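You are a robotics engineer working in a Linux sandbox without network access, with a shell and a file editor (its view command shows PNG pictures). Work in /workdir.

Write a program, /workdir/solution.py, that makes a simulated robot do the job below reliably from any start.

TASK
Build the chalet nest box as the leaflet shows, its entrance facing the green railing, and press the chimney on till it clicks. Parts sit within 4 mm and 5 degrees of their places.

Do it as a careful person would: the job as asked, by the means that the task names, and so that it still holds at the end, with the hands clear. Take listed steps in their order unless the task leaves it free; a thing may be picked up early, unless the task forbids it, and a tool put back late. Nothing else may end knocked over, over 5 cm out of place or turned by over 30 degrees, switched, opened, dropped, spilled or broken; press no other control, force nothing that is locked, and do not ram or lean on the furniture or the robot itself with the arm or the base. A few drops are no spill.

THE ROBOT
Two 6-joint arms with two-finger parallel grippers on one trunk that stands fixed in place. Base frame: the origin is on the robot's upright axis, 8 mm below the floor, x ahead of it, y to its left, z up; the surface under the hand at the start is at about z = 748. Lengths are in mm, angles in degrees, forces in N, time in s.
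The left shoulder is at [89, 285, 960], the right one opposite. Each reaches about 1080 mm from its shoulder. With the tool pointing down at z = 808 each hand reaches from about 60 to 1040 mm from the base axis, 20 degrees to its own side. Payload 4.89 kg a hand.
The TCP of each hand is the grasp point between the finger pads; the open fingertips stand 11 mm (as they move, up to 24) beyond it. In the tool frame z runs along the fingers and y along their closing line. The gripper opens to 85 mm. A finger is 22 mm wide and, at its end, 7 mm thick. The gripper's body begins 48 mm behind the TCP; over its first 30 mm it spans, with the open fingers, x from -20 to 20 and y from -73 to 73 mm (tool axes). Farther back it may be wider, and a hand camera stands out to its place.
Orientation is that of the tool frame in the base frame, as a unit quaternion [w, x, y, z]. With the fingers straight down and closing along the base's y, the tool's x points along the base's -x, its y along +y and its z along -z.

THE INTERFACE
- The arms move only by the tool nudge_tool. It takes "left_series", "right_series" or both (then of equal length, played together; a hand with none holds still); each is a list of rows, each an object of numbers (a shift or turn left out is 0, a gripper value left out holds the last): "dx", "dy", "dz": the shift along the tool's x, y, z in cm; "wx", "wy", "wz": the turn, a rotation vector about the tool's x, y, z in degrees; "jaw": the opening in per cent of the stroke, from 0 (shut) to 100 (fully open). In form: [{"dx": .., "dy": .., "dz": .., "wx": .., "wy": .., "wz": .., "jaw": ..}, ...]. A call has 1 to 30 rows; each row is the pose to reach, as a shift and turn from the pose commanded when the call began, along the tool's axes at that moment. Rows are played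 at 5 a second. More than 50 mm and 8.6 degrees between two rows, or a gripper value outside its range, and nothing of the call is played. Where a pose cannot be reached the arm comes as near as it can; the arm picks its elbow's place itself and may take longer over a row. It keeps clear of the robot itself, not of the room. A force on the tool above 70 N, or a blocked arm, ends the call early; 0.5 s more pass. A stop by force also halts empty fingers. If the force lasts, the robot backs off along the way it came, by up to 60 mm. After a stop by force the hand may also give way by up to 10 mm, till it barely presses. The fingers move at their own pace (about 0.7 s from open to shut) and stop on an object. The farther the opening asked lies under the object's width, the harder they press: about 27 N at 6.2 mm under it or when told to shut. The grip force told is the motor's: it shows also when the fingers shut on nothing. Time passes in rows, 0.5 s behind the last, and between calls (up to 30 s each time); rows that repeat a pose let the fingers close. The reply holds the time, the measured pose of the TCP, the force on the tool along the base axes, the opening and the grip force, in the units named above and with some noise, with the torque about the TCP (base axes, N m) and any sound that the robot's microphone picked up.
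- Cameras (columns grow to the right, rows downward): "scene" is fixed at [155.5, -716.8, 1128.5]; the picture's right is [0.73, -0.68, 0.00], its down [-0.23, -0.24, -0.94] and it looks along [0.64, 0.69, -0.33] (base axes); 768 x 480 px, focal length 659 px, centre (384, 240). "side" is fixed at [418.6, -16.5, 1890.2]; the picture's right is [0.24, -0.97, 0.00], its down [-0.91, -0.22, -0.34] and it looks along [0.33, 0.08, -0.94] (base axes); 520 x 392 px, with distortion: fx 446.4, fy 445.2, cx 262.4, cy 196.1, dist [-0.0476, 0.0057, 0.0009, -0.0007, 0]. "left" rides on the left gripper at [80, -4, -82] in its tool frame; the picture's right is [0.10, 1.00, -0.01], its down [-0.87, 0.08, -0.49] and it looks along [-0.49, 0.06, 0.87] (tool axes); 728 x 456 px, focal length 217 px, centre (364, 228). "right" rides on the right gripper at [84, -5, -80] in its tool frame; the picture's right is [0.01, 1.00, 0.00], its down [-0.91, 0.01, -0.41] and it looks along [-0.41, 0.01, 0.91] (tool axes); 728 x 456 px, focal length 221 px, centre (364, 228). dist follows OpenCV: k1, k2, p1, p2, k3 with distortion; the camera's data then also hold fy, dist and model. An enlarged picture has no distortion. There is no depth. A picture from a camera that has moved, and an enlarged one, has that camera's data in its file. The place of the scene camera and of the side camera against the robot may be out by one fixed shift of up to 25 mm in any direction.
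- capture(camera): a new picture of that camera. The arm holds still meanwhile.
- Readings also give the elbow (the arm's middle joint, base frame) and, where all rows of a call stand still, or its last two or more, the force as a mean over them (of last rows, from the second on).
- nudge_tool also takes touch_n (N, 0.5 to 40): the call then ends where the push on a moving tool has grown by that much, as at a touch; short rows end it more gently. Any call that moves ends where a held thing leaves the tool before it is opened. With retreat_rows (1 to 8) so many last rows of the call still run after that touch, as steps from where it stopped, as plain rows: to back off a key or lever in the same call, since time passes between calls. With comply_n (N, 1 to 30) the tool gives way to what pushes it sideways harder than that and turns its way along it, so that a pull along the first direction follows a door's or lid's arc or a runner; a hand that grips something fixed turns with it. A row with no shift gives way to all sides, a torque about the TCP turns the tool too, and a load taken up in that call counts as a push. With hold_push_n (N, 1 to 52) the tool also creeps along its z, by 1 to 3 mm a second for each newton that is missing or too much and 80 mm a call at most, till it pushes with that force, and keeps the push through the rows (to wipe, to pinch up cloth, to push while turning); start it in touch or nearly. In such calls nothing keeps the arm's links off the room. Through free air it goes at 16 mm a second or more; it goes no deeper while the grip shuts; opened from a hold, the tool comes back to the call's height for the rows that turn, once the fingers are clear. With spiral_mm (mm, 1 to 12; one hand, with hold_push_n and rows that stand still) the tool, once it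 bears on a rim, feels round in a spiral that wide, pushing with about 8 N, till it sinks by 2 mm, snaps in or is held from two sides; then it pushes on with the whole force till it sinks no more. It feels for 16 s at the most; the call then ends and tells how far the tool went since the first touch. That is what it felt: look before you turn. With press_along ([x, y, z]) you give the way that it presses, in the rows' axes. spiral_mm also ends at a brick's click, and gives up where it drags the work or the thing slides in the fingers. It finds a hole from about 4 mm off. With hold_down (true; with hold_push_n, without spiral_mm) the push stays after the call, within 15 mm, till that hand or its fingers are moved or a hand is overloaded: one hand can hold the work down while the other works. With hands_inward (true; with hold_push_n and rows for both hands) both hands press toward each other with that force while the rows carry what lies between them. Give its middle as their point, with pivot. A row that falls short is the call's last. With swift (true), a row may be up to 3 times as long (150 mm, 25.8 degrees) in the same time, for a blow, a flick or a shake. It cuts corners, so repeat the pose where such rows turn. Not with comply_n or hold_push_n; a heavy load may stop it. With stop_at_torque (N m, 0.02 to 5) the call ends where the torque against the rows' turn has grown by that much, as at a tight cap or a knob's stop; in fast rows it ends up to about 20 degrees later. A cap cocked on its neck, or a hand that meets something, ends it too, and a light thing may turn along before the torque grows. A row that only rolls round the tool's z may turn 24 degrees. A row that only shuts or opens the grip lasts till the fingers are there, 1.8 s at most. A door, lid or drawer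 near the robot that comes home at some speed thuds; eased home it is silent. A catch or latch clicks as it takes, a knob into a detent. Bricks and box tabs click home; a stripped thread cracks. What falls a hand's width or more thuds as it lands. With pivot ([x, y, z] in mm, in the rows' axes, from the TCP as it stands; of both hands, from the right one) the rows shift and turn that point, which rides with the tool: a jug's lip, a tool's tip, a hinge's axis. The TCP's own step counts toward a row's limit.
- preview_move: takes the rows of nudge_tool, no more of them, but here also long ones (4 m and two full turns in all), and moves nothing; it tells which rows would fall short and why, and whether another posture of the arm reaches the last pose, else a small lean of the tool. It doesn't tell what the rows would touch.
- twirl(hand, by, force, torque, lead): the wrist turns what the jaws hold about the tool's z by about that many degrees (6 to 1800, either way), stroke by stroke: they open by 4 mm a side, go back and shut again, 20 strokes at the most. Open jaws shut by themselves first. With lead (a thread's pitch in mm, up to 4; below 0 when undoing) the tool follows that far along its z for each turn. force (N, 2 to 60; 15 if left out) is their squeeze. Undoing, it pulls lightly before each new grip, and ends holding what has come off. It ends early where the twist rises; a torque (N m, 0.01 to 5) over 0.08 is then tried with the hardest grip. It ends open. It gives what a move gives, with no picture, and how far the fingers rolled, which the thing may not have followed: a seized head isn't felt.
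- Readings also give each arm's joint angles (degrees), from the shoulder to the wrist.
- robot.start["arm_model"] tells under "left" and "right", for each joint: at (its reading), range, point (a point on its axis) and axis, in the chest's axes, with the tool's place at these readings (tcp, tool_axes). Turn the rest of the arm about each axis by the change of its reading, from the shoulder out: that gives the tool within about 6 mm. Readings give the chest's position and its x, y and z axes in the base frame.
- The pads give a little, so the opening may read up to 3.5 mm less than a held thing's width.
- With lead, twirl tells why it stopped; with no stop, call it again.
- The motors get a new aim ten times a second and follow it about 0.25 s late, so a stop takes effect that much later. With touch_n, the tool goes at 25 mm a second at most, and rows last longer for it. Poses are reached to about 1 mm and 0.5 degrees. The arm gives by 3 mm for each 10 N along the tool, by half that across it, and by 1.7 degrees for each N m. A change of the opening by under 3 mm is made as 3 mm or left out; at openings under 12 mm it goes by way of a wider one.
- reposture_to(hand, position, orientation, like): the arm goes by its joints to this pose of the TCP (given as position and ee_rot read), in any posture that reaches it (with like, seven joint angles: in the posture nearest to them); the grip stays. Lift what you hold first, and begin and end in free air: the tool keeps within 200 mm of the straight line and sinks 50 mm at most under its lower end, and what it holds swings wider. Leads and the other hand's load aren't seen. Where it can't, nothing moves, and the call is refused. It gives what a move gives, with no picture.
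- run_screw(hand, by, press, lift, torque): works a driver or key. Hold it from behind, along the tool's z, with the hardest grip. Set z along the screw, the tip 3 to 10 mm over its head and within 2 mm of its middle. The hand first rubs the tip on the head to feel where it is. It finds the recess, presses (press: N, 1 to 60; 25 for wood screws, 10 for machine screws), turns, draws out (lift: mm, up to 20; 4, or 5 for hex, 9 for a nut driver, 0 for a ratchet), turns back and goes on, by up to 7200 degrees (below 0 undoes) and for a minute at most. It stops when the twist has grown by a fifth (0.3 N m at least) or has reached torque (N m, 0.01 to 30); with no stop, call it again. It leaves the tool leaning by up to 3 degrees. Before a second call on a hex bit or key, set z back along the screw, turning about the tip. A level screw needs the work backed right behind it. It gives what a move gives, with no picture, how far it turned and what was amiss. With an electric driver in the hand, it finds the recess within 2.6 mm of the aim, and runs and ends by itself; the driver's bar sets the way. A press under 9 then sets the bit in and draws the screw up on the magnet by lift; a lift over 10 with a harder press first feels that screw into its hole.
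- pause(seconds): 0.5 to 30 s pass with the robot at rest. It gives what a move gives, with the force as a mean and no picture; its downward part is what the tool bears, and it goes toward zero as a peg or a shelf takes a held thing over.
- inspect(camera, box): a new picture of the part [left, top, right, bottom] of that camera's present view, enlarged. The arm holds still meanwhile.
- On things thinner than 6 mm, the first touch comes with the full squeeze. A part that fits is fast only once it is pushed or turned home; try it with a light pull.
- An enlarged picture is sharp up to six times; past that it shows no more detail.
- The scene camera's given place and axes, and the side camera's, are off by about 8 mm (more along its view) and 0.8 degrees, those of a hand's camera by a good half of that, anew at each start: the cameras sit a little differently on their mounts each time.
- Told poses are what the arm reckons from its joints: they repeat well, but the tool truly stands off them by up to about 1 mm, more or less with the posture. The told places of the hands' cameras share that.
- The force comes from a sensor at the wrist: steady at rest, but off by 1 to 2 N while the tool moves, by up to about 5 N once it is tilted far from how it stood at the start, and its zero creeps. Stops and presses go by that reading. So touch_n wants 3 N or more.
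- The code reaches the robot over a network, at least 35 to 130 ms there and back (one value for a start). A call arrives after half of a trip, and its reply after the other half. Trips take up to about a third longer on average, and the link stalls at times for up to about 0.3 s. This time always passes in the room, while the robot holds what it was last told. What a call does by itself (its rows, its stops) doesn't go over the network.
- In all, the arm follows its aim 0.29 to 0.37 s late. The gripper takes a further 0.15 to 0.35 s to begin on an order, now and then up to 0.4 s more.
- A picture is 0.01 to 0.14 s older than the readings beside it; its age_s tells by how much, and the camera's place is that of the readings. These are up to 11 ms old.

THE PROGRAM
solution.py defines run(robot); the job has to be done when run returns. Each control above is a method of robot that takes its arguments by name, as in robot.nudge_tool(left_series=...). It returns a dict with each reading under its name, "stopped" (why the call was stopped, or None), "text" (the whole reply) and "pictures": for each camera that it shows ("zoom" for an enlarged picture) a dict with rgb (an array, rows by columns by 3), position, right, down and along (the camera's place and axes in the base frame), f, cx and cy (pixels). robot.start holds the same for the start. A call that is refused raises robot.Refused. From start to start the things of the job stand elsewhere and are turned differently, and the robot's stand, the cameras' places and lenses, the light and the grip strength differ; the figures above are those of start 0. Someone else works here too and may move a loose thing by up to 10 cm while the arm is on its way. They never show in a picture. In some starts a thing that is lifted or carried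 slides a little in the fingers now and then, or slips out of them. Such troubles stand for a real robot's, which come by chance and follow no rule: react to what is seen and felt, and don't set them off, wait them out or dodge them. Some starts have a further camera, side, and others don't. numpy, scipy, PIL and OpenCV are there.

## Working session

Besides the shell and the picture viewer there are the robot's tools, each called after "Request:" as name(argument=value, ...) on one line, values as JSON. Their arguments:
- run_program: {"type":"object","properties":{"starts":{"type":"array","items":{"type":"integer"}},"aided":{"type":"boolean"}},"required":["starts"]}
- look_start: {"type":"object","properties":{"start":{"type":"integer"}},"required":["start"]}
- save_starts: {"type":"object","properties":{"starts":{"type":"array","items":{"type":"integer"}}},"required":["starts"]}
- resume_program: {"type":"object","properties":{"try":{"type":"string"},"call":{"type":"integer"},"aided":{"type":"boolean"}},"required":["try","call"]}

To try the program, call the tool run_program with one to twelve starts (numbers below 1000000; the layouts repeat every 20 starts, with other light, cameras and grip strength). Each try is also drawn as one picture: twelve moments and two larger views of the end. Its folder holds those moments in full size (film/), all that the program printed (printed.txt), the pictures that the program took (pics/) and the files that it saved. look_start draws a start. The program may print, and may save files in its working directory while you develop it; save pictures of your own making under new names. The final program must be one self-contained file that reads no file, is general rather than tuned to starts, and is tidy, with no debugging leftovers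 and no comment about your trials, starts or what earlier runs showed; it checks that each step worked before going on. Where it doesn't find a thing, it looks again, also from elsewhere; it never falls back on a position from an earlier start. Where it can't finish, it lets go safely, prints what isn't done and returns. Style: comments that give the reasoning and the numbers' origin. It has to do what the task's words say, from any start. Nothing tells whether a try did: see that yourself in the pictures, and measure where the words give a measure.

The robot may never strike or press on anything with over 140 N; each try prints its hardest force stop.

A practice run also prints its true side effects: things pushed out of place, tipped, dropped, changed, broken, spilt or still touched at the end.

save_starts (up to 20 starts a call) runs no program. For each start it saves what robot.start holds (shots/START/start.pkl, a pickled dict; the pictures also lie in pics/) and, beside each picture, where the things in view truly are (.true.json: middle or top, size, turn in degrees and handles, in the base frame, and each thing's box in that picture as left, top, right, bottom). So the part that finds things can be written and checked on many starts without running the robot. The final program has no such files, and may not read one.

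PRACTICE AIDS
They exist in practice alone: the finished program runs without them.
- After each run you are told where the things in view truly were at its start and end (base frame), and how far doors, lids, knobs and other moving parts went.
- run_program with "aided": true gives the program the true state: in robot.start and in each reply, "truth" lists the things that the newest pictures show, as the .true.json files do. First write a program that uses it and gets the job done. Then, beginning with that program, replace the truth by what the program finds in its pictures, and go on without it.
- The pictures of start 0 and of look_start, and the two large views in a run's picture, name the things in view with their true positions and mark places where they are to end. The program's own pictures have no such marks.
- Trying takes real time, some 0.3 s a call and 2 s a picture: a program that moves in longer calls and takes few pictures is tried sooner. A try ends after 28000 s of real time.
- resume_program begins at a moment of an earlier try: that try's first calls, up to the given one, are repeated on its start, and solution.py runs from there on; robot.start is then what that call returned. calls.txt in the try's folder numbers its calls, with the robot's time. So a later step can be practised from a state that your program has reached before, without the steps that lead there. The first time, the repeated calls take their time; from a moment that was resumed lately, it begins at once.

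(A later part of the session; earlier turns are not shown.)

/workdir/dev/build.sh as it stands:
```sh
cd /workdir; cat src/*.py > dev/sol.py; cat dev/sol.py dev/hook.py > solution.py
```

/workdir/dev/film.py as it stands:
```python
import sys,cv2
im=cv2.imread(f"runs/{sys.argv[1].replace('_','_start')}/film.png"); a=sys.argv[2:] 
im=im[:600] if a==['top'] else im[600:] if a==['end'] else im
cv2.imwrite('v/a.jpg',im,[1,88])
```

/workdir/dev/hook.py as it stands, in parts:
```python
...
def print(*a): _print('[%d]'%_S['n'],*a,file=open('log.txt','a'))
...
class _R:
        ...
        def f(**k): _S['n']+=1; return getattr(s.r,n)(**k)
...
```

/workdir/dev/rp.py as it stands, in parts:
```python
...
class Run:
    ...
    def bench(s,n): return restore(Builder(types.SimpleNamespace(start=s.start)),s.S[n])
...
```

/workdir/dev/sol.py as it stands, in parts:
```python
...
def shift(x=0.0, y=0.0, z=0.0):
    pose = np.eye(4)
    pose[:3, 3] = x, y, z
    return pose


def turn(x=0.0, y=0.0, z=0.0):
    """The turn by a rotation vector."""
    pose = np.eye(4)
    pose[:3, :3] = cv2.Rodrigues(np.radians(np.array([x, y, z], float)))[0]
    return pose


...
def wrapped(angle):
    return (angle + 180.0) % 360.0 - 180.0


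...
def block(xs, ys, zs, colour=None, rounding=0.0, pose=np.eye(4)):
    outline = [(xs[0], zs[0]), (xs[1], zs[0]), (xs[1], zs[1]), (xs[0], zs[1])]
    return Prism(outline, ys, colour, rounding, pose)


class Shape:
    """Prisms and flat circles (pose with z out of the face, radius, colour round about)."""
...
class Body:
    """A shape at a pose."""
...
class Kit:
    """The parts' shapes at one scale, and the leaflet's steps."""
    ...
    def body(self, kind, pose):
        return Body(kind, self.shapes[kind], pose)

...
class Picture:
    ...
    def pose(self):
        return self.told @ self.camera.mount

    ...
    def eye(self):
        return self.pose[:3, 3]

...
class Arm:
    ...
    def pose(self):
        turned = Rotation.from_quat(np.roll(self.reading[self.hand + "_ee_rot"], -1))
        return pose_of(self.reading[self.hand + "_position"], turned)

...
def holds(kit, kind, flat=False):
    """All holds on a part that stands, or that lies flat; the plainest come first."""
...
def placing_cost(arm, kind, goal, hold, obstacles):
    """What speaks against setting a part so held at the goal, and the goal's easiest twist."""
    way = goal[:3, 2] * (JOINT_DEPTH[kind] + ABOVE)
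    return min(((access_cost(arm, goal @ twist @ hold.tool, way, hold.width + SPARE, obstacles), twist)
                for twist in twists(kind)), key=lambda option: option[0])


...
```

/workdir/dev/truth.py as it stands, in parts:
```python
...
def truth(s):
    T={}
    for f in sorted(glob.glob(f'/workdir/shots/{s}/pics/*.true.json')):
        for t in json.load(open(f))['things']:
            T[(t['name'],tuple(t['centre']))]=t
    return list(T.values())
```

Request:
run_program(starts=[1,5,7,8,9,10,12,13], aided=true)

```text
start 1: the program ran to its end; ended at 531 s after 405 calls; force stops 0; side effects: none; picture: runs/020_start1/film.png
truly, at the start (base frame, mm): nest box floor middle [614.0, 29.0, 759.0], turned -87.0 degrees; long log middle [513.0, -148.0, 753.0], turned 175.0 degrees; long log middle [537.0, 208.0, 753.0], turned 165.0 degrees; short log middle [606.0, -110.0, 753.0], turned -8.0 degrees; short log middle [760.0, 79.0, 753.0], turned -85.0 degrees; long log middle [777.0, -168.0, 753.0], turned 90.0 degrees; long log middle [567.0, -262.0, 753.0], turned 0.0 degrees; short log middle [563.0, -206.0, 753.0], turned 1.0 degrees; short log middle [563.0, 274.0, 753.0], turned -2.0 degrees; long log middle [765.0, 378.0, 753.0], turned 24.0 degrees; long log middle [516.0, 402.0, 753.0], turned -3.0 degrees; entrance gable middle [705.0, -157.0, 763.0], turned -99.0 degrees; plain gable middle [501.0, 340.0, 763.0], turned -176.0 degrees; ridge beam middle [803.0, 320.0, 756.0], turned 6.0 degrees; roof board middle [611.0, 550.0, 744.0], turned 122.0 degrees; roof board middle [486.0, -413.0, 744.0], turned 10.0 degrees
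truly, at the end (base frame, mm): nest box floor middle [614.0, 29.0, 759.0], turned -87.0 degrees; long log middle [632.0, -26.0, 819.0], turned -178.0 degrees; long log middle [631.0, -26.0, 858.0], turned -178.0 degrees; short log middle [562.0, 26.0, 799.0], turned 92.0 degrees; short log middle [697.0, 32.0, 799.0], turned 93.0 degrees; long log middle [627.0, 83.0, 858.0], turned 2.0 degrees; long log middle [632.0, -25.0, 779.0], turned 2.0 degrees; short log middle [697.0, 31.0, 838.0], turned 92.0 degrees; short log middle [562.0, 26.0, 838.0], turned -88.0 degrees; long log middle [627.0, 84.0, 779.0], turned 2.0 degrees; long log middle [627.0, 83.0, 819.0], turned 2.0 degrees; entrance gable middle [562.0, 25.0, 888.0], turned -87.0 degrees; plain gable middle [696.0, 31.0, 888.0], turned 92.0 degrees; ridge beam middle [630.0, 28.0, 926.0], turned 2.0 degrees; roof board middle [627.0, 93.0, 891.0], turned 92.0 degrees; roof board middle [632.0, -36.0, 891.0], turned -88.0 degrees

start 5: the program ran to its end; ended at 583 s after 418 calls; force stops 0; side effects: none; picture: runs/020_start5/film.png
truly, at the start (base frame, mm): nest box floor middle [768.0, 69.0, 764.0], turned -103.0 degrees; long log middle [630.0, -62.0, 758.0], turned -1.0 degrees; long log middle [751.0, 258.0, 758.0], turned 168.0 degrees; short log middle [665.0, 235.0, 758.0], turned -16.0 degrees; short log middle [819.0, 452.0, 758.0], turned -21.0 degrees; long log middle [933.0, 282.0, 758.0], turned -104.0 degrees; long log middle [616.0, -155.0, 758.0], turned 155.0 degrees; short log middle [709.0, 372.0, 758.0], turned 166.0 degrees; short log middle [987.0, 305.0, 758.0], turned -108.0 degrees; long log middle [723.0, 421.0, 758.0], turned -15.0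 degrees; long log middle [669.0, -107.0, 758.0], turned -8.0 degrees; entrance gable middle [837.0, -204.0, 768.0], turned 68.0 degrees; plain gable middle [786.0, -144.0, 768.0], turned 62.0 degrees; ridge beam middle [526.0, -203.0, 760.0], turned -39.0 degrees; roof board middle [800.0, 574.0, 748.0], turned 93.0 degrees; roof board middle [671.0, -409.0, 748.0], turned -12.0 degrees
truly, at the end (base frame, mm): nest box floor middle [768.0, 69.0, 764.0], turned -103.0 degrees; long log middle [797.0, 123.0, 872.0], turned -13.0 degrees; long log middle [797.0, 124.0, 786.0], turned 167.0 degrees; short log middle [712.0, 82.0, 851.0], turned -103.0 degrees; short log middle [712.0, 82.0, 807.0], turned -103.0 degrees; long log middle [797.0, 124.0, 829.0], turned 167.0 degrees; long log middle [771.0, 7.0, 829.0], turned 167.0 degrees; short log middle [856.0, 49.0, 807.0], turned 77.0 degrees; short log middle [856.0, 49.0, 851.0], turned 77.0 degrees; long log middle [771.0, 8.0, 786.0], turned -13.0 degrees; long log middle [771.0, 7.0, 872.0], turned -13.0 degrees; entrance gable middle [712.0, 82.0, 905.0], turned 77.0 degrees; plain gable middle [856.0, 49.0, 905.0], turned 77.0 degrees; ridge beam middle [784.0, 65.0, 946.0], turned -13.0 degrees; roof board middle [800.0, 134.0, 908.0], turned 77.0 degrees; roof board middle [769.0, -4.0, 908.0], turned -103.0 degrees

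start 7: the program ran to its end; ended at 563 s after 428 calls; force stops 0; side effects: none; picture: runs/020_start7/film.png
truly, at the start (base frame, mm): nest box floor middle [674.0, 128.0, 765.0], turned -98.0 degrees; long log middle [556.0, 464.0, 759.0], turned -4.0 degrees; long log middle [626.0, 309.0, 759.0], turned 175.0 degrees; short log middle [657.0, 373.0, 759.0], turned 0.0 degrees; short log middle [659.0, 259.0, 759.0], turned -9.0 degrees; long log middle [886.0, 488.0, 759.0], turned -99.0 degrees; long log middle [743.0, 507.0, 759.0], turned 23.0 degrees; short log middle [816.0, -155.0, 759.0], turned 87.0 degrees; short log middle [732.0, -147.0, 759.0], turned -84.0 degrees; long log middle [816.0, 156.0, 759.0], turned -99.0 degrees; long log middle [574.0, -119.0, 759.0], turned 153.0 degrees; entrance gable middle [767.0, -124.0, 769.0], turned 96.0 degrees; plain gable middle [535.0, -41.0, 769.0], turned 158.0 degrees; ridge beam middle [817.0, 367.0, 761.0], turned -80.0 degrees; roof board middle [607.0, 627.0, 750.0], turned 97.0 degrees; roof board middle [673.0, -383.0, 750.0], turned 23.0 degrees
truly, at the end (base frame, mm): nest box floor middle [673.0, 128.0, 765.0], turned -98.0 degrees; long log middle [680.0, 74.0, 784.0], turned -8.0 degrees; long log middle [680.0, 73.0, 861.0], turned 172.0 degrees; short log middle [753.0, 117.0, 803.0], turned -97.0 degrees; short log middle [622.0, 135.0, 803.0], turned -98.0 degrees; long log middle [695.0, 179.0, 823.0], turned 172.0 degrees; long log middle [681.0, 73.0, 823.0], turned -8.0 degrees; short log middle [623.0, 135.0, 842.0], turned 82.0 degrees; short log middle [753.0, 117.0, 842.0], turned -98.0 degrees; long log middle [695.0, 179.0, 784.0], turned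 -8.0 degrees; long log middle [695.0, 179.0, 861.0], turned 172.0 degrees; entrance gable middle [622.0, 135.0, 890.0], turned 82.0 degrees; plain gable middle [753.0, 118.0, 890.0], turned 82.0 degrees; ridge beam middle [688.0, 126.0, 927.0], turned -7.0 degrees; roof board middle [696.0, 189.0, 893.0], turned 83.0 degrees; roof board middle [679.0, 64.0, 893.0], turned -97.0 degrees

start 8: the program ran to its end; ended at 591 s after 445 calls; force stops 0; side effects: none; picture: runs/020_start8/film.png
truly, at the start (base frame, mm): nest box floor middle [817.0, 159.0, 774.0], turned -156.0 degrees; long log middle [556.0, 339.0, 768.0], turned 9.0 degrees; long log middle [678.0, 248.0, 768.0], turned 21.0 degrees; short log middle [773.0, -29.0, 768.0], turned 1.0 degrees; short log middle [903.0, -61.0, 768.0], turned 101.0 degrees; long log middle [749.0, -71.0, 768.0], turned 9.0 degrees; long log middle [721.0, 345.0, 768.0], turned -146.0 degrees; short log middle [956.0, -98.0, 768.0], turned 99.0 degrees; short log middle [863.0, 549.0, 768.0], turned -163.0 degrees; long log middle [610.0, 65.0, 768.0], turned 120.0 degrees; long log middle [1065.0, -266.0, 768.0], turned 70.0 degrees; entrance gable middle [818.0, 410.0, 777.0], turned -67.0 degrees; plain gable middle [575.0, 437.0, 777.0], turned -152.0 degrees; ridge beam middle [732.0, -141.0, 770.0], turned -165.0 degrees; roof board middle [585.0, 605.0, 759.0], turned 102.0 degrees; roof board middle [842.0, -222.0, 759.0], turned 95.0 degrees
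truly, at the end (base frame, mm): nest box floor middle [817.0, 159.0, 774.0], turned -157.0 degrees; long log middle [773.0, 124.0, 793.0], turned -67.0 degrees; long log middle [870.0, 166.0, 871.0], turned -67.0 degrees; short log middle [848.0, 84.0, 812.0], turned 23.0 degrees; short log middle [795.0, 206.0, 851.0], turned 23.0 degrees; long log middle [871.0, 166.0, 832.0], turned -67.0 degrees; long log middle [871.0, 166.0, 793.0], turned 113.0 degrees; short log middle [847.0, 84.0, 851.0], turned 23.0 degrees; short log middle [796.0, 206.0, 812.0], turned -157.0 degrees; long log middle [773.0, 124.0, 832.0], turned 113.0 degrees; long log middle [772.0, 124.0, 871.0], turned 113.0 degrees; entrance gable middle [796.0, 206.0, 900.0], turned 23.0 degrees; plain gable middle [847.0, 84.0, 900.0], turned -157.0 degrees; ridge beam middle [822.0, 145.0, 937.0], turned 113.0 degrees; roof board middle [763.0, 120.0, 903.0], turned -157.0 degrees; roof board middle [880.0, 171.0, 903.0], turned 23.0 degrees

start 9: the program ran to its end; ended at 598 s after 426 calls; force stops 0; side effects: none; picture: runs/020_start9/film.png
truly, at the start (base frame, mm): nest box floor middle [804.0, 100.0, 769.0], turned -65.0 degrees; long log middle [621.0, 205.0, 763.0], turned -131.0 degrees; long log middle [784.0, 347.0, 763.0], turned 89.0 degrees; short log middle [605.0, -3.0, 763.0], turned -10.0 degrees; short log middle [552.0, 288.0, 763.0], turned 26.0 degrees; long log middle [666.0, -80.0, 763.0], turned 2.0 degrees; long log middle [729.0, 405.0, 763.0], turned 95.0 degrees; short log middle [687.0, -161.0, 763.0], turned 5.0 degrees; short log middle [583.0, 454.0, 763.0], turned -172.0 degrees; long log middle [593.0, 356.0, 763.0],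 turned 19.0 degrees; long log middle [978.0, -127.0, 763.0], turned -61.0 degrees; entrance gable middle [806.0, -151.0, 773.0], turned -61.0 degrees; plain gable middle [678.0, -218.0, 773.0], turned -162.0 degrees; ridge beam middle [846.0, 354.0, 766.0], turned 87.0 degrees; roof board middle [759.0, 615.0, 755.0], turned -125.0 degrees; roof board middle [710.0, -376.0, 755.0], turned -45.0 degrees
truly, at the end (base frame, mm): nest box floor middle [804.0, 100.0, 769.0], turned -65.0 degrees; long log middle [795.0, 152.0, 825.0], turned -155.0 degrees; long log middle [839.0, 58.0, 825.0], turned 25.0 degrees; short log middle [759.0, 78.0, 844.0], turned -65.0 degrees; short log middle [875.0, 132.0, 806.0], turned -65.0 degrees; long log middle [839.0, 58.0, 863.0], turned 25.0 degrees; long log middle [795.0, 152.0, 788.0], turned 25.0 degrees; short log middle [875.0, 131.0, 844.0], turned -65.0 degrees; short log middle [759.0, 78.0, 806.0], turned 115.0 degrees; long log middle [838.0, 58.0, 788.0], turned 25.0 degrees; long log middle [796.0, 152.0, 863.0], turned 25.0 degrees; entrance gable middle [760.0, 78.0, 891.0], turned 115.0 degrees; plain gable middle [876.0, 131.0, 891.0], turned 115.0 degrees; ridge beam middle [818.0, 104.0, 927.0], turned 25.0 degrees; roof board middle [792.0, 160.0, 894.0], turned 115.0 degrees; roof board middle [842.0, 48.0, 894.0], turned -65.0 degrees

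start 10: the program ran to its end; ended at 1097 s after 708 calls; force stops 0; side effects: none; picture: runs/020_start10/film.png
truly, at the start (base frame, mm): nest box floor middle [747.0, 70.0, 766.0], turned -1.0 degrees; long log middle [775.0, 404.0, 760.0], turned -16.0 degrees; long log middle [869.0, -255.0, 760.0], turned -97.0 degrees; short log middle [693.0, -82.0, 760.0], turned -5.0 degrees; short log middle [580.0, -132.0, 760.0], turned 179.0 degrees; long log middle [783.0, 296.0, 760.0], turned 8.0 degrees; long log middle [776.0, 259.0, 760.0], turned 4.0 degrees; short log middle [623.0, -297.0, 760.0], turned 145.0 degrees; short log middle [758.0, 367.0, 760.0], turned 162.0 degrees; long log middle [750.0, 510.0, 760.0], turned -1.0 degrees; long log middle [750.0, 467.0, 760.0], turned 0.0 degrees; entrance gable middle [807.0, -203.0, 770.0], turned -79.0 degrees; plain gable middle [661.0, -208.0, 770.0], turned 8.0 degrees; ridge beam middle [995.0, 331.0, 763.0], turned 110.0 degrees; roof board middle [722.0, 624.0, 752.0], turned 68.0 degrees; roof board middle [780.0, -452.0, 752.0], turned -145.0 degrees
truly, at the end (base frame, mm): nest box floor middle [746.0, 70.0, 766.0], turned -1.0 degrees; long log middle [800.0, 83.0, 824.0], turned 89.0 degrees; long log middle [694.0, 85.0, 824.0], turned -91.0 degrees; short log middle [748.0, 150.0, 843.0], turned -1.0 degrees; short log middle [746.0, 19.0, 843.0], turned 179.0 degrees; long log middle [800.0, 83.0, 862.0], turned -91.0 degrees; long log middle [695.0, 85.0, 862.0], turned -91.0 degrees; short log middle [746.0, 19.0, 805.0], turned 179.0 degrees; short log middle [748.0, 149.0, 805.0], turned 179.0 degrees; long log middle [694.0, 85.0, 785.0], turned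 -91.0 degrees; long log middle [800.0, 83.0, 785.0], turned -91.0 degrees; entrance gable middle [747.0, 19.0, 891.0], turned -1.0 degrees; plain gable middle [749.0, 150.0, 891.0], turned -1.0 degrees; ridge beam middle [748.0, 84.0, 928.0], turned 89.0 degrees; roof board middle [506.0, 5.0, 752.0], turned 0.0 degrees; roof board middle [685.0, 85.0, 894.0], turned 179.0 degrees

start 12: the program ran to its end; ended at 576 s after 450 calls; force stops 0; side effects: none; picture: runs/020_start12/film.png
truly, at the start (base frame, mm): nest box floor middle [617.0, 7.0, 760.0], turned -59.0 degrees; long log middle [633.0, 199.0, 754.0], turned 4.0 degrees; long log middle [856.0, -141.0, 754.0], turned 92.0 degrees; short log middle [610.0, 281.0, 754.0], turned 1.0 degrees; short log middle [952.0, -265.0, 754.0], turned 106.0 degrees; long log middle [721.0, -175.0, 754.0], turned -139.0 degrees; long log middle [568.0, 344.0, 754.0], turned 3.0 degrees; short log middle [842.0, 30.0, 754.0], turned -57.0 degrees; short log middle [826.0, 438.0, 754.0], turned 123.0 degrees; long log middle [898.0, -184.0, 754.0], turned 87.0 degrees; long log middle [820.0, 230.0, 754.0], turned -96.0 degrees; entrance gable middle [660.0, 244.0, 764.0], turned -173.0 degrees; plain gable middle [615.0, 395.0, 764.0], turned -172.0 degrees; ridge beam middle [729.0, -249.0, 756.0], turned -168.0 degrees; roof board middle [559.0, 533.0, 745.0], turned -25.0 degrees; roof board middle [805.0, -418.0, 745.0], turned -124.0 degrees
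truly, at the end (base frame, mm): nest box floor middle [617.0, 7.0, 760.0], turned -59.0 degrees; long log middle [602.0, 61.0, 859.0], turned 31.0 degrees; long log middle [658.0, -32.0, 819.0], turned 31.0 degrees; short log middle [688.0, 49.0, 839.0], turned -59.0 degrees; short log middle [572.0, -21.0, 839.0], turned 121.0 degrees; long log middle [658.0, -32.0, 780.0], turned -149.0 degrees; long log middle [602.0, 61.0, 819.0], turned 31.0 degrees; short log middle [688.0, 49.0, 799.0], turned -59.0 degrees; short log middle [572.0, -21.0, 799.0], turned 121.0 degrees; long log middle [659.0, -33.0, 859.0], turned 31.0 degrees; long log middle [602.0, 61.0, 780.0], turned -149.0 degrees; entrance gable middle [573.0, -21.0, 889.0], turned 121.0 degrees; plain gable middle [689.0, 49.0, 889.0], turned 121.0 degrees; ridge beam middle [631.0, 14.0, 927.0], turned -149.0 degrees; roof board middle [597.0, 69.0, 892.0], turned 121.0 degrees; roof board middle [664.0, -42.0, 892.0], turned -59.0 degrees

start 13: the program ran to its end; ended at 569 s after 420 calls; force stops 0; side effects: none; picture: runs/020_start13/film.png
truly, at the start (base frame, mm): nest box floor middle [615.0, 64.0, 760.0], turned -88.0 degrees; long log middle [584.0, 209.0, 754.0], turned 177.0 degrees; long log middle [528.0, 388.0, 754.0], turned -176.0 degrees; short log middle [485.0, 283.0, 754.0], turned -2.0 degrees; short log middle [610.0, -122.0, 754.0], turned 10.0 degrees; long log middle [554.0, 312.0, 754.0], turned -5.0 degrees; long log middle [565.0, -308.0, 754.0], turned 99.0 degrees; short log middle [623.0, -167.0, 754.0], turned -2.0 degrees; short log middle [616.0, -67.0, 754.0], turned 5.0 degrees; long log middle [795.0, -95.0, 754.0], turned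 -84.0 degrees; long log middle [548.0, 483.0, 754.0], turned -4.0 degrees; entrance gable middle [728.0, -138.0, 764.0], turned -84.0 degrees; plain gable middle [578.0, 437.0, 764.0], turned -6.0 degrees; ridge beam middle [704.0, 370.0, 756.0], turned -109.0 degrees; roof board middle [659.0, 614.0, 745.0], turned 120.0 degrees; roof board middle [698.0, -393.0, 745.0], turned -12.0 degrees
truly, at the end (base frame, mm): nest box floor middle [615.0, 64.0, 760.0], turned -88.0 degrees; long log middle [628.0, 119.0, 780.0], turned -178.0 degrees; long log middle [628.0, 119.0, 819.0], turned -178.0 degrees; short log middle [698.0, 66.0, 839.0], turned -88.0 degrees; short log middle [562.0, 62.0, 839.0], turned 92.0 degrees; long log middle [631.0, 10.0, 859.0], turned 2.0 degrees; long log middle [632.0, 10.0, 780.0], turned -178.0 degrees; short log middle [562.0, 62.0, 799.0], turned 92.0 degrees; short log middle [697.0, 66.0, 799.0], turned 92.0 degrees; long log middle [631.0, 9.0, 819.0], turned -178.0 degrees; long log middle [629.0, 119.0, 859.0], turned 2.0 degrees; entrance gable middle [563.0, 63.0, 889.0], turned -89.0 degrees; plain gable middle [698.0, 66.0, 889.0], turned -89.0 degrees; ridge beam middle [631.0, 64.0, 927.0], turned -179.0 degrees; roof board middle [629.0, 129.0, 892.0], turned 91.0 degrees; roof board middle [632.0, 0.0, 892.0], turned -89.0 degrees
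```

```bash
cd /workdir; python dev/sm.py 020
```

```text
== 020_start1 scale 0.992 min sight 0.65 meas 0.69 box 0.49 conf 0.72 downs 16 maxcost 41 snap BUILT
   [364] PICK chimney [686.6 -447.4 752. ] right cost 16
   [400] stock: missing [] new [] gone []
== 020_start5 scale 1.083 min sight 0.69 meas 0.71 box 0.43 conf 0.76 downs 16 maxcost 71 snap BUILT
   [340] PICK roof board [670.9 -408.8 747.8] right cost 15
   [345] sight False 0.06
   [347] the roof board was not to be had where it had been
   [355] stock: missing [] new [roof board, [599., -398., 747.], [0., -0., 1.], 0.85] gone []
   [376] PICK chimney [728. -250.5 755.9] right cost 42 pitch -12
   [414] stock: missing [] new [] gone []
== 020_start7 scale 0.969 min sight 0.62 meas 0.64 box 0.48 conf 0.72 downs 20 maxcost 65 snap BUILT
   [312] ridge beam rim 7 6 6
   [397] chimney [971.7 rim 11
   [425] stock: missing [] new [] gone []
== 020_start8 scale 0.97 min sight 0.64 meas 0.63 box 0.56 conf 0.75 downs 22 maxcost 187 snap BUILT
   [310] ridge beam rim 7 7
   [346] roof board rim 6 6 6 4
   [402] PICK chimney [1064.9 -117.9 766. ] right cost 187 pitch -45 lean 16
   [441] stock: missing [] new [] gone []
== 020_start9 scale 0.94 min sight 0.67 meas 0.66 box 0.43 conf 0.70 downs 19 maxcost 121 snap BUILT
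   [315] ridge beam rim 8 8 8
   [384] PICK chimney [910.4 -291.2 762. ] right cost 53 pitch -24
   [422] stock: missing [] new [] gone []
== 020_start10 scale 0.958 min sight 0.75 meas 0.54 box 0.57 conf 0.70 downs 24 maxcost 1055  
   [73] long log rim 10 9 8 9
   [122] SET_ASIDE
   [128] the long log would not go in
   [137] stock: missing [] new [] gone []
   [443] PICK roof board [723. 624.7 751.9] left cost 1055 pitch 12 lean -8
   [451] SET_ASIDE
   [457] PICK roof board [506. 5.3 753.1] left cost 147 pitch 55
   [465] SET_ASIDE
   [471] the roof board would not go in
   [481] stock: missing [] new [] gone []
   [483] PICK roof board [505.7 5.3 753.1] left cost 147 pitch 55
   [491] SET_ASIDE
   [497] the roof board would not go in
   [508] stock: missing [] new [] gone []
   [510] PICK roof board [506.1 5.3 753.1] left cost 147 pitch 55
   [518] SET_ASIDE
   [524] the roof board would not go in
   [535] stock: missing [] new [] gone []
   ...
   [693] PICK roof board [506.4 5.8 753.1] left cost 147 pitch 55
   [701] SET_ASIDE
   [707] the roof board would not go in
   [707] Not finished: no try has led further. Still to do: roof board, chimney.
== 020_start12 scale 0.991 min sight 0.75 meas 0.59 box 0.49 conf 0.72 downs 21 maxcost 50 snap BUILT
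   [316] ridge beam rim 4 4 7 7 8
   [406] PICK chimney [987.6 -179.5 751.2] right cost 50 pitch -12
   [446] stock: missing [] new [] gone []
== 020_start13 scale 0.995 min sight 0.75 meas 0.63 box 0.32 conf 0.75 downs 16 maxcost 43 snap BUILT
   [317] PICK roof board [659.9 616. 744.5] left cost 29 pitch -12
   [326] the box is not where it was
   [338] stock: missing [] new [] gone []
   [376] PICK chimney [881.8 -220.3 751.7] right cost 21
   [415] stock: missing [] new [] gone []
```

```bash
cd /workdir && L() { awk -F'[][]' -v a=$2 -v b=$3 '$2>=a && $2<=b' runs/020_start$1/log.txt | sed 's/  */ /g; s/\[ /[/g' | cut -c1-150; }; L 10 58 122 | grep -v "sight\|meas"; L 10 457 466 | grep -v sight; for s in 7 8 9 12; do echo == $s; awk '/PICK ridge/{f=1} /confirm/{f=0} f' runs/020_start$s/log.txt | sed 's/  */ /g; s/\[ /[/g' | grep "PICK\|down"; done
```

```text
[59] down [0.3 -0. 1.5 -0.3 0.1 -0.1] aim [0.4 0.4 0. ] F [-0.7 0.4 6.6] [False True]
[66] down [-0.4 -0.7 1.5 -0.1 0.1 0.2] aim [-0.4 0.8 0. ] F [-0.1 -0.4 5.6] [False True]
[73] down [0.5 0.5 9.5 -0. -0. 0.2] aim [-0. -0.8 -0.4] F [-0.7 2.1 5.1] [False True]
[80] down [0.4 -0.4 9.4 -0.3 -0.1 -0.2] aim [-0. 1.2 0.4] F [2.8 -0.2 5.6] [True True]
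[87] down [0.3 0.3 8.4 -0.3 -0.5 0.1] aim [-0.4 -1.2 -0.4] F [-1. 0.3 4.7] [False True]
[96] down [0.1 -0.1 1.6 -0.3 0.1 -0.1] aim [-1.2 -0.4 0. ] F [-0.6 0.3 6.5] [False True]
[105] down [0.3 -0.4 1.3 -0. -0. -0.1] aim [-1.2 0.8 0.4] F [-0.2 2.8 6.1] [False True]
[112] down [-0. 0.2 9.1 0.1 -0.3 0.4] aim [-0.4 -1.2 -0.4] F [-1.5 0.8 5.7] [True True]
[121] down [0.4 -0.5 1. 0. -0.2 -0.1] aim [-1.2 0.8 0.4] F [-0.9 0.6 7.5] [False True]
[122] SET_ASIDE
[457] PICK roof board [506. 5.3 753.1] left cost 147 pitch 55 lean 0 gap 25 [11.5 -5.7 32.4]
[465] picked d [1.3 0.9 -0.3 -0. -0. 0.1] gap 13.2 sup 0.88
[465] SET_ASIDE
== 7
[296] PICK ridge beam [818. 366.5 760.9] left cost 12 pitch -0 lean 0 gap 26 [0. -0. 33.7]
[312] down [-0.3 -0.3 6.9 -0.1 0.7 -0.2] aim [0. 0. 0.] F [-0.1 0.2 3.4] [True False]
[319] down [-0.5 -0. 6.2 0. 0.2 0.1] aim [0.4 0.4 0. ] F [-0.3 1.8 4.6] [True False]
[326] down [-0.3 -0.1 6.4 -0.1 0.5 -0. ] aim [0.8 -0.4 0. ] F [0.2 0.5 4. ] [True False]
[333] down [-0.7 -0.1 0.2 0. 0.2 0. ] aim [0.8 0.8 -0.4] F [0.2 1.2 6. ] [True True]
== 8
[292] PICK ridge beam [732.4 -140.4 769.8] left cost 29 pitch -0 lean 0 gap 26 [-0. 0. 33.7]
[310] down [-0.1 -0.5 7.3 0.2 0.7 0.3] aim [0. 0. 0.] F [-0.7 -0.9 5.8] [True False]
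[317] down [1. 0.3 7.2 0.5 -0.6 0.2] aim [-0. 0.4 0. ] F [-0.2 0.2 5. ] [False True]
[324] down [0.6 -0.1 0.1 0.1 0.1 -0.2] aim [-0. 0.4 0. ] F [-0.3 -0.4 6.2] [True True]
== 9
[298] PICK ridge beam [846.9 354.2 765.7] left cost 14 pitch -0 lean 0 gap 25 [0. -0. 33.4]
[315] down [-0.4 0.7 8.1 0.1 0.1 0. ] aim [0. 0. 0.] F [-1. -1.6 5.9] [True True]
[322] down [-0.2 -0.4 7.6 -0.1 0.2 0. ] aim [-0. -0.8 0. ] F [0.3 -0.6 6.1] [True True]
[329] down [-0.4 0.4 7.9 0.1 0.2 0.1] aim [1.2 0.4 0. ] F [-0.5 -0.9 5.9] [True True]
[336] down [0.3 0.2 0.2 0.1 0.2 0. ] aim [-1.6 -0.4 0. ] F [-1. -1.4 7.7] [True True]
== 12
[297] PICK ridge beam [729.2 -248.3 755.2] right cost 18 pitch -0 lean 0 gap 26 [-0. 0. 33.9]
[316] down [0.2 0.2 3.7 0. -0.1 -0. ] aim [0. 0. 0.] F [-1.4 0.8 7.8] [True True]
[325] down [0.8 0. 4.3 0.1 -0.3 -0.1] aim [-0.8 -0.4 0. ] F [-0.5 0.2 5.9] [False True]
[332] down [0.2 0.6 6.7 -0. 0.5 0.1] aim [-1.2 0.4 0. ] F [0.2 1. 5.1] [True False]
[339] down [0.1 0.3 6.9 0. 0.4 0.2] aim [-1.2 -0.4 0.4] F [0.2 0.8 4.6] [True False]
[346] down [0. 0.1 8.2 0.2 0.2 0.1] aim [-0. 1.6 0. ] F [-1.1 0. 7.4] [True True]
[355] down [1.2 0.5 0.3 -0. -0.4 0.1] aim [-0.8 -0. 0. ] F [-0.6 0.3 6.4] [True True]
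```

```bash
cd /workdir && cat > dev/t_far.py <<'EOF'
from rp import *
R=Run('020_10'); B=R.bench(max(R.S)); kit=Kit(1.05); lv=745
F=[[t for t in truth(n) if 'floor' in t['name']][0] for n in range(20)]
print(sorted((round(f['centre'][0]),round(f['centre'][1]),round(wrapped(f['yaw']-90+180))) for f in F))
tab=Body('table',Shape([block((0,2000),(-2000,2000),(0,lv))],visible=False),np.eye(4))
for y in (0,80,160):
  for x in (700,750,790,830):
    row=[]
    for yaw in range(-90,91,15):
        fl=kit.body('floor',shift(x,y,lv)@turn(z=180+yaw)@shift(-15)); worst=0
        for i in (13,14):
            obs=[tab,fl]+[kit.body(k,fl.pose@p) for k,p in kit.steps[10:i]]; best=999
            for h in holds(kit,'roof board'):
                if h.cost<best: best=min(best,*(h.cost+placing_cost(a,'roof board',fl.pose@kit.steps[i][1],h,obs)[0] for a in B.arms))
            worst=max(worst,best)
        row.append('%4d'%worst)
    print(x,'%3d'%y,*row)
EOF
python dev/t_far.py
```

```text
[(502, -48, 1), (566, 119, -77), (594, 20, -100), (614, 29, 3), (615, 64, 2), (617, 7, 31), (620, -85, -89), (674, 128, -8), (695, -21, -13), (713, 55, -23), (734, 41, 97), (735, 60, -4), (745, 118, 16), (747, 70, 89), (750, 88, -11), (762, 1, 5), (765, -1, -82), (768, 69, -13), (804, 100, 25), (817, 159, -66)]
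700   0  105   68   42   23   11   10   10   10   11   23   42   68  105
750   0  999   93   58   32   13   10   10   10   13   32   58   93  999
790   0  999  119   74   45   25   10   10   10   25   45   74  119  999
830   0  999  999   94   62   36   17   10   17   36   62   94  999  999
700  80   99   57   29   12   12   13   12   12   13   28   48   80   97
750  80  999   84   48   23   12   13   12   12   27   46   70  106  999
790  80  999  109   65   42   23   13   12   12   27   53   87  132  999
830  80  999  144   88   53   27   13   12   27   46   69  108  999  999
700 160   84   48   22   10   10   10   11   15   19   38   64   96   82
750 160  146   79   42   21   10   10   15   15   29   49   83  128  999
790 160  999  105   63   39   20   10   15   25   45   71  104  999  999
830 160  999  144   86   49   23   15   15   29   54   87  136  999  999
```

```bash
cd /workdir && python dev/film.py 020_10 end; sed -i 's/^PITCHES = .*/PITCHES = (0, 12, -12, 24, -24, 35, -35, 45, -45, 55, -55, 62, 69)/' src/60_plans.py; sh dev/build.sh; sed -i 's/range(-90,91,15)/(-90,-85,-80,-75,-70,70,75,80,85)/; /^print(sorted/d' dev/t_far.py; python dev/t_far.py
```

```text
700   0  105   95   79   68   56   56   68   79   95
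750   0  149  129  109   93   80   80   93  109  129
790   0  999  158  135  119  101  101  119  135  158
830   0  999  999  179  149  127  127  149  179  999
700  80   99   81   68   57   45   70   80   94  109
750  80  146  122  100   84   70   93  106  124  140
790  80  999  153  129  109   93  119  132  156  184
830  80  999  999  175  142  120  145  176  200  999
700 160   84   73   58   48   41   84   96  111  104
750 160  145  120   96   79   66  109  128  142  168
790 160  999  152  128  105   91  137  178  210  999
830 160  999  999  178  141  118  999  999  999  999
```

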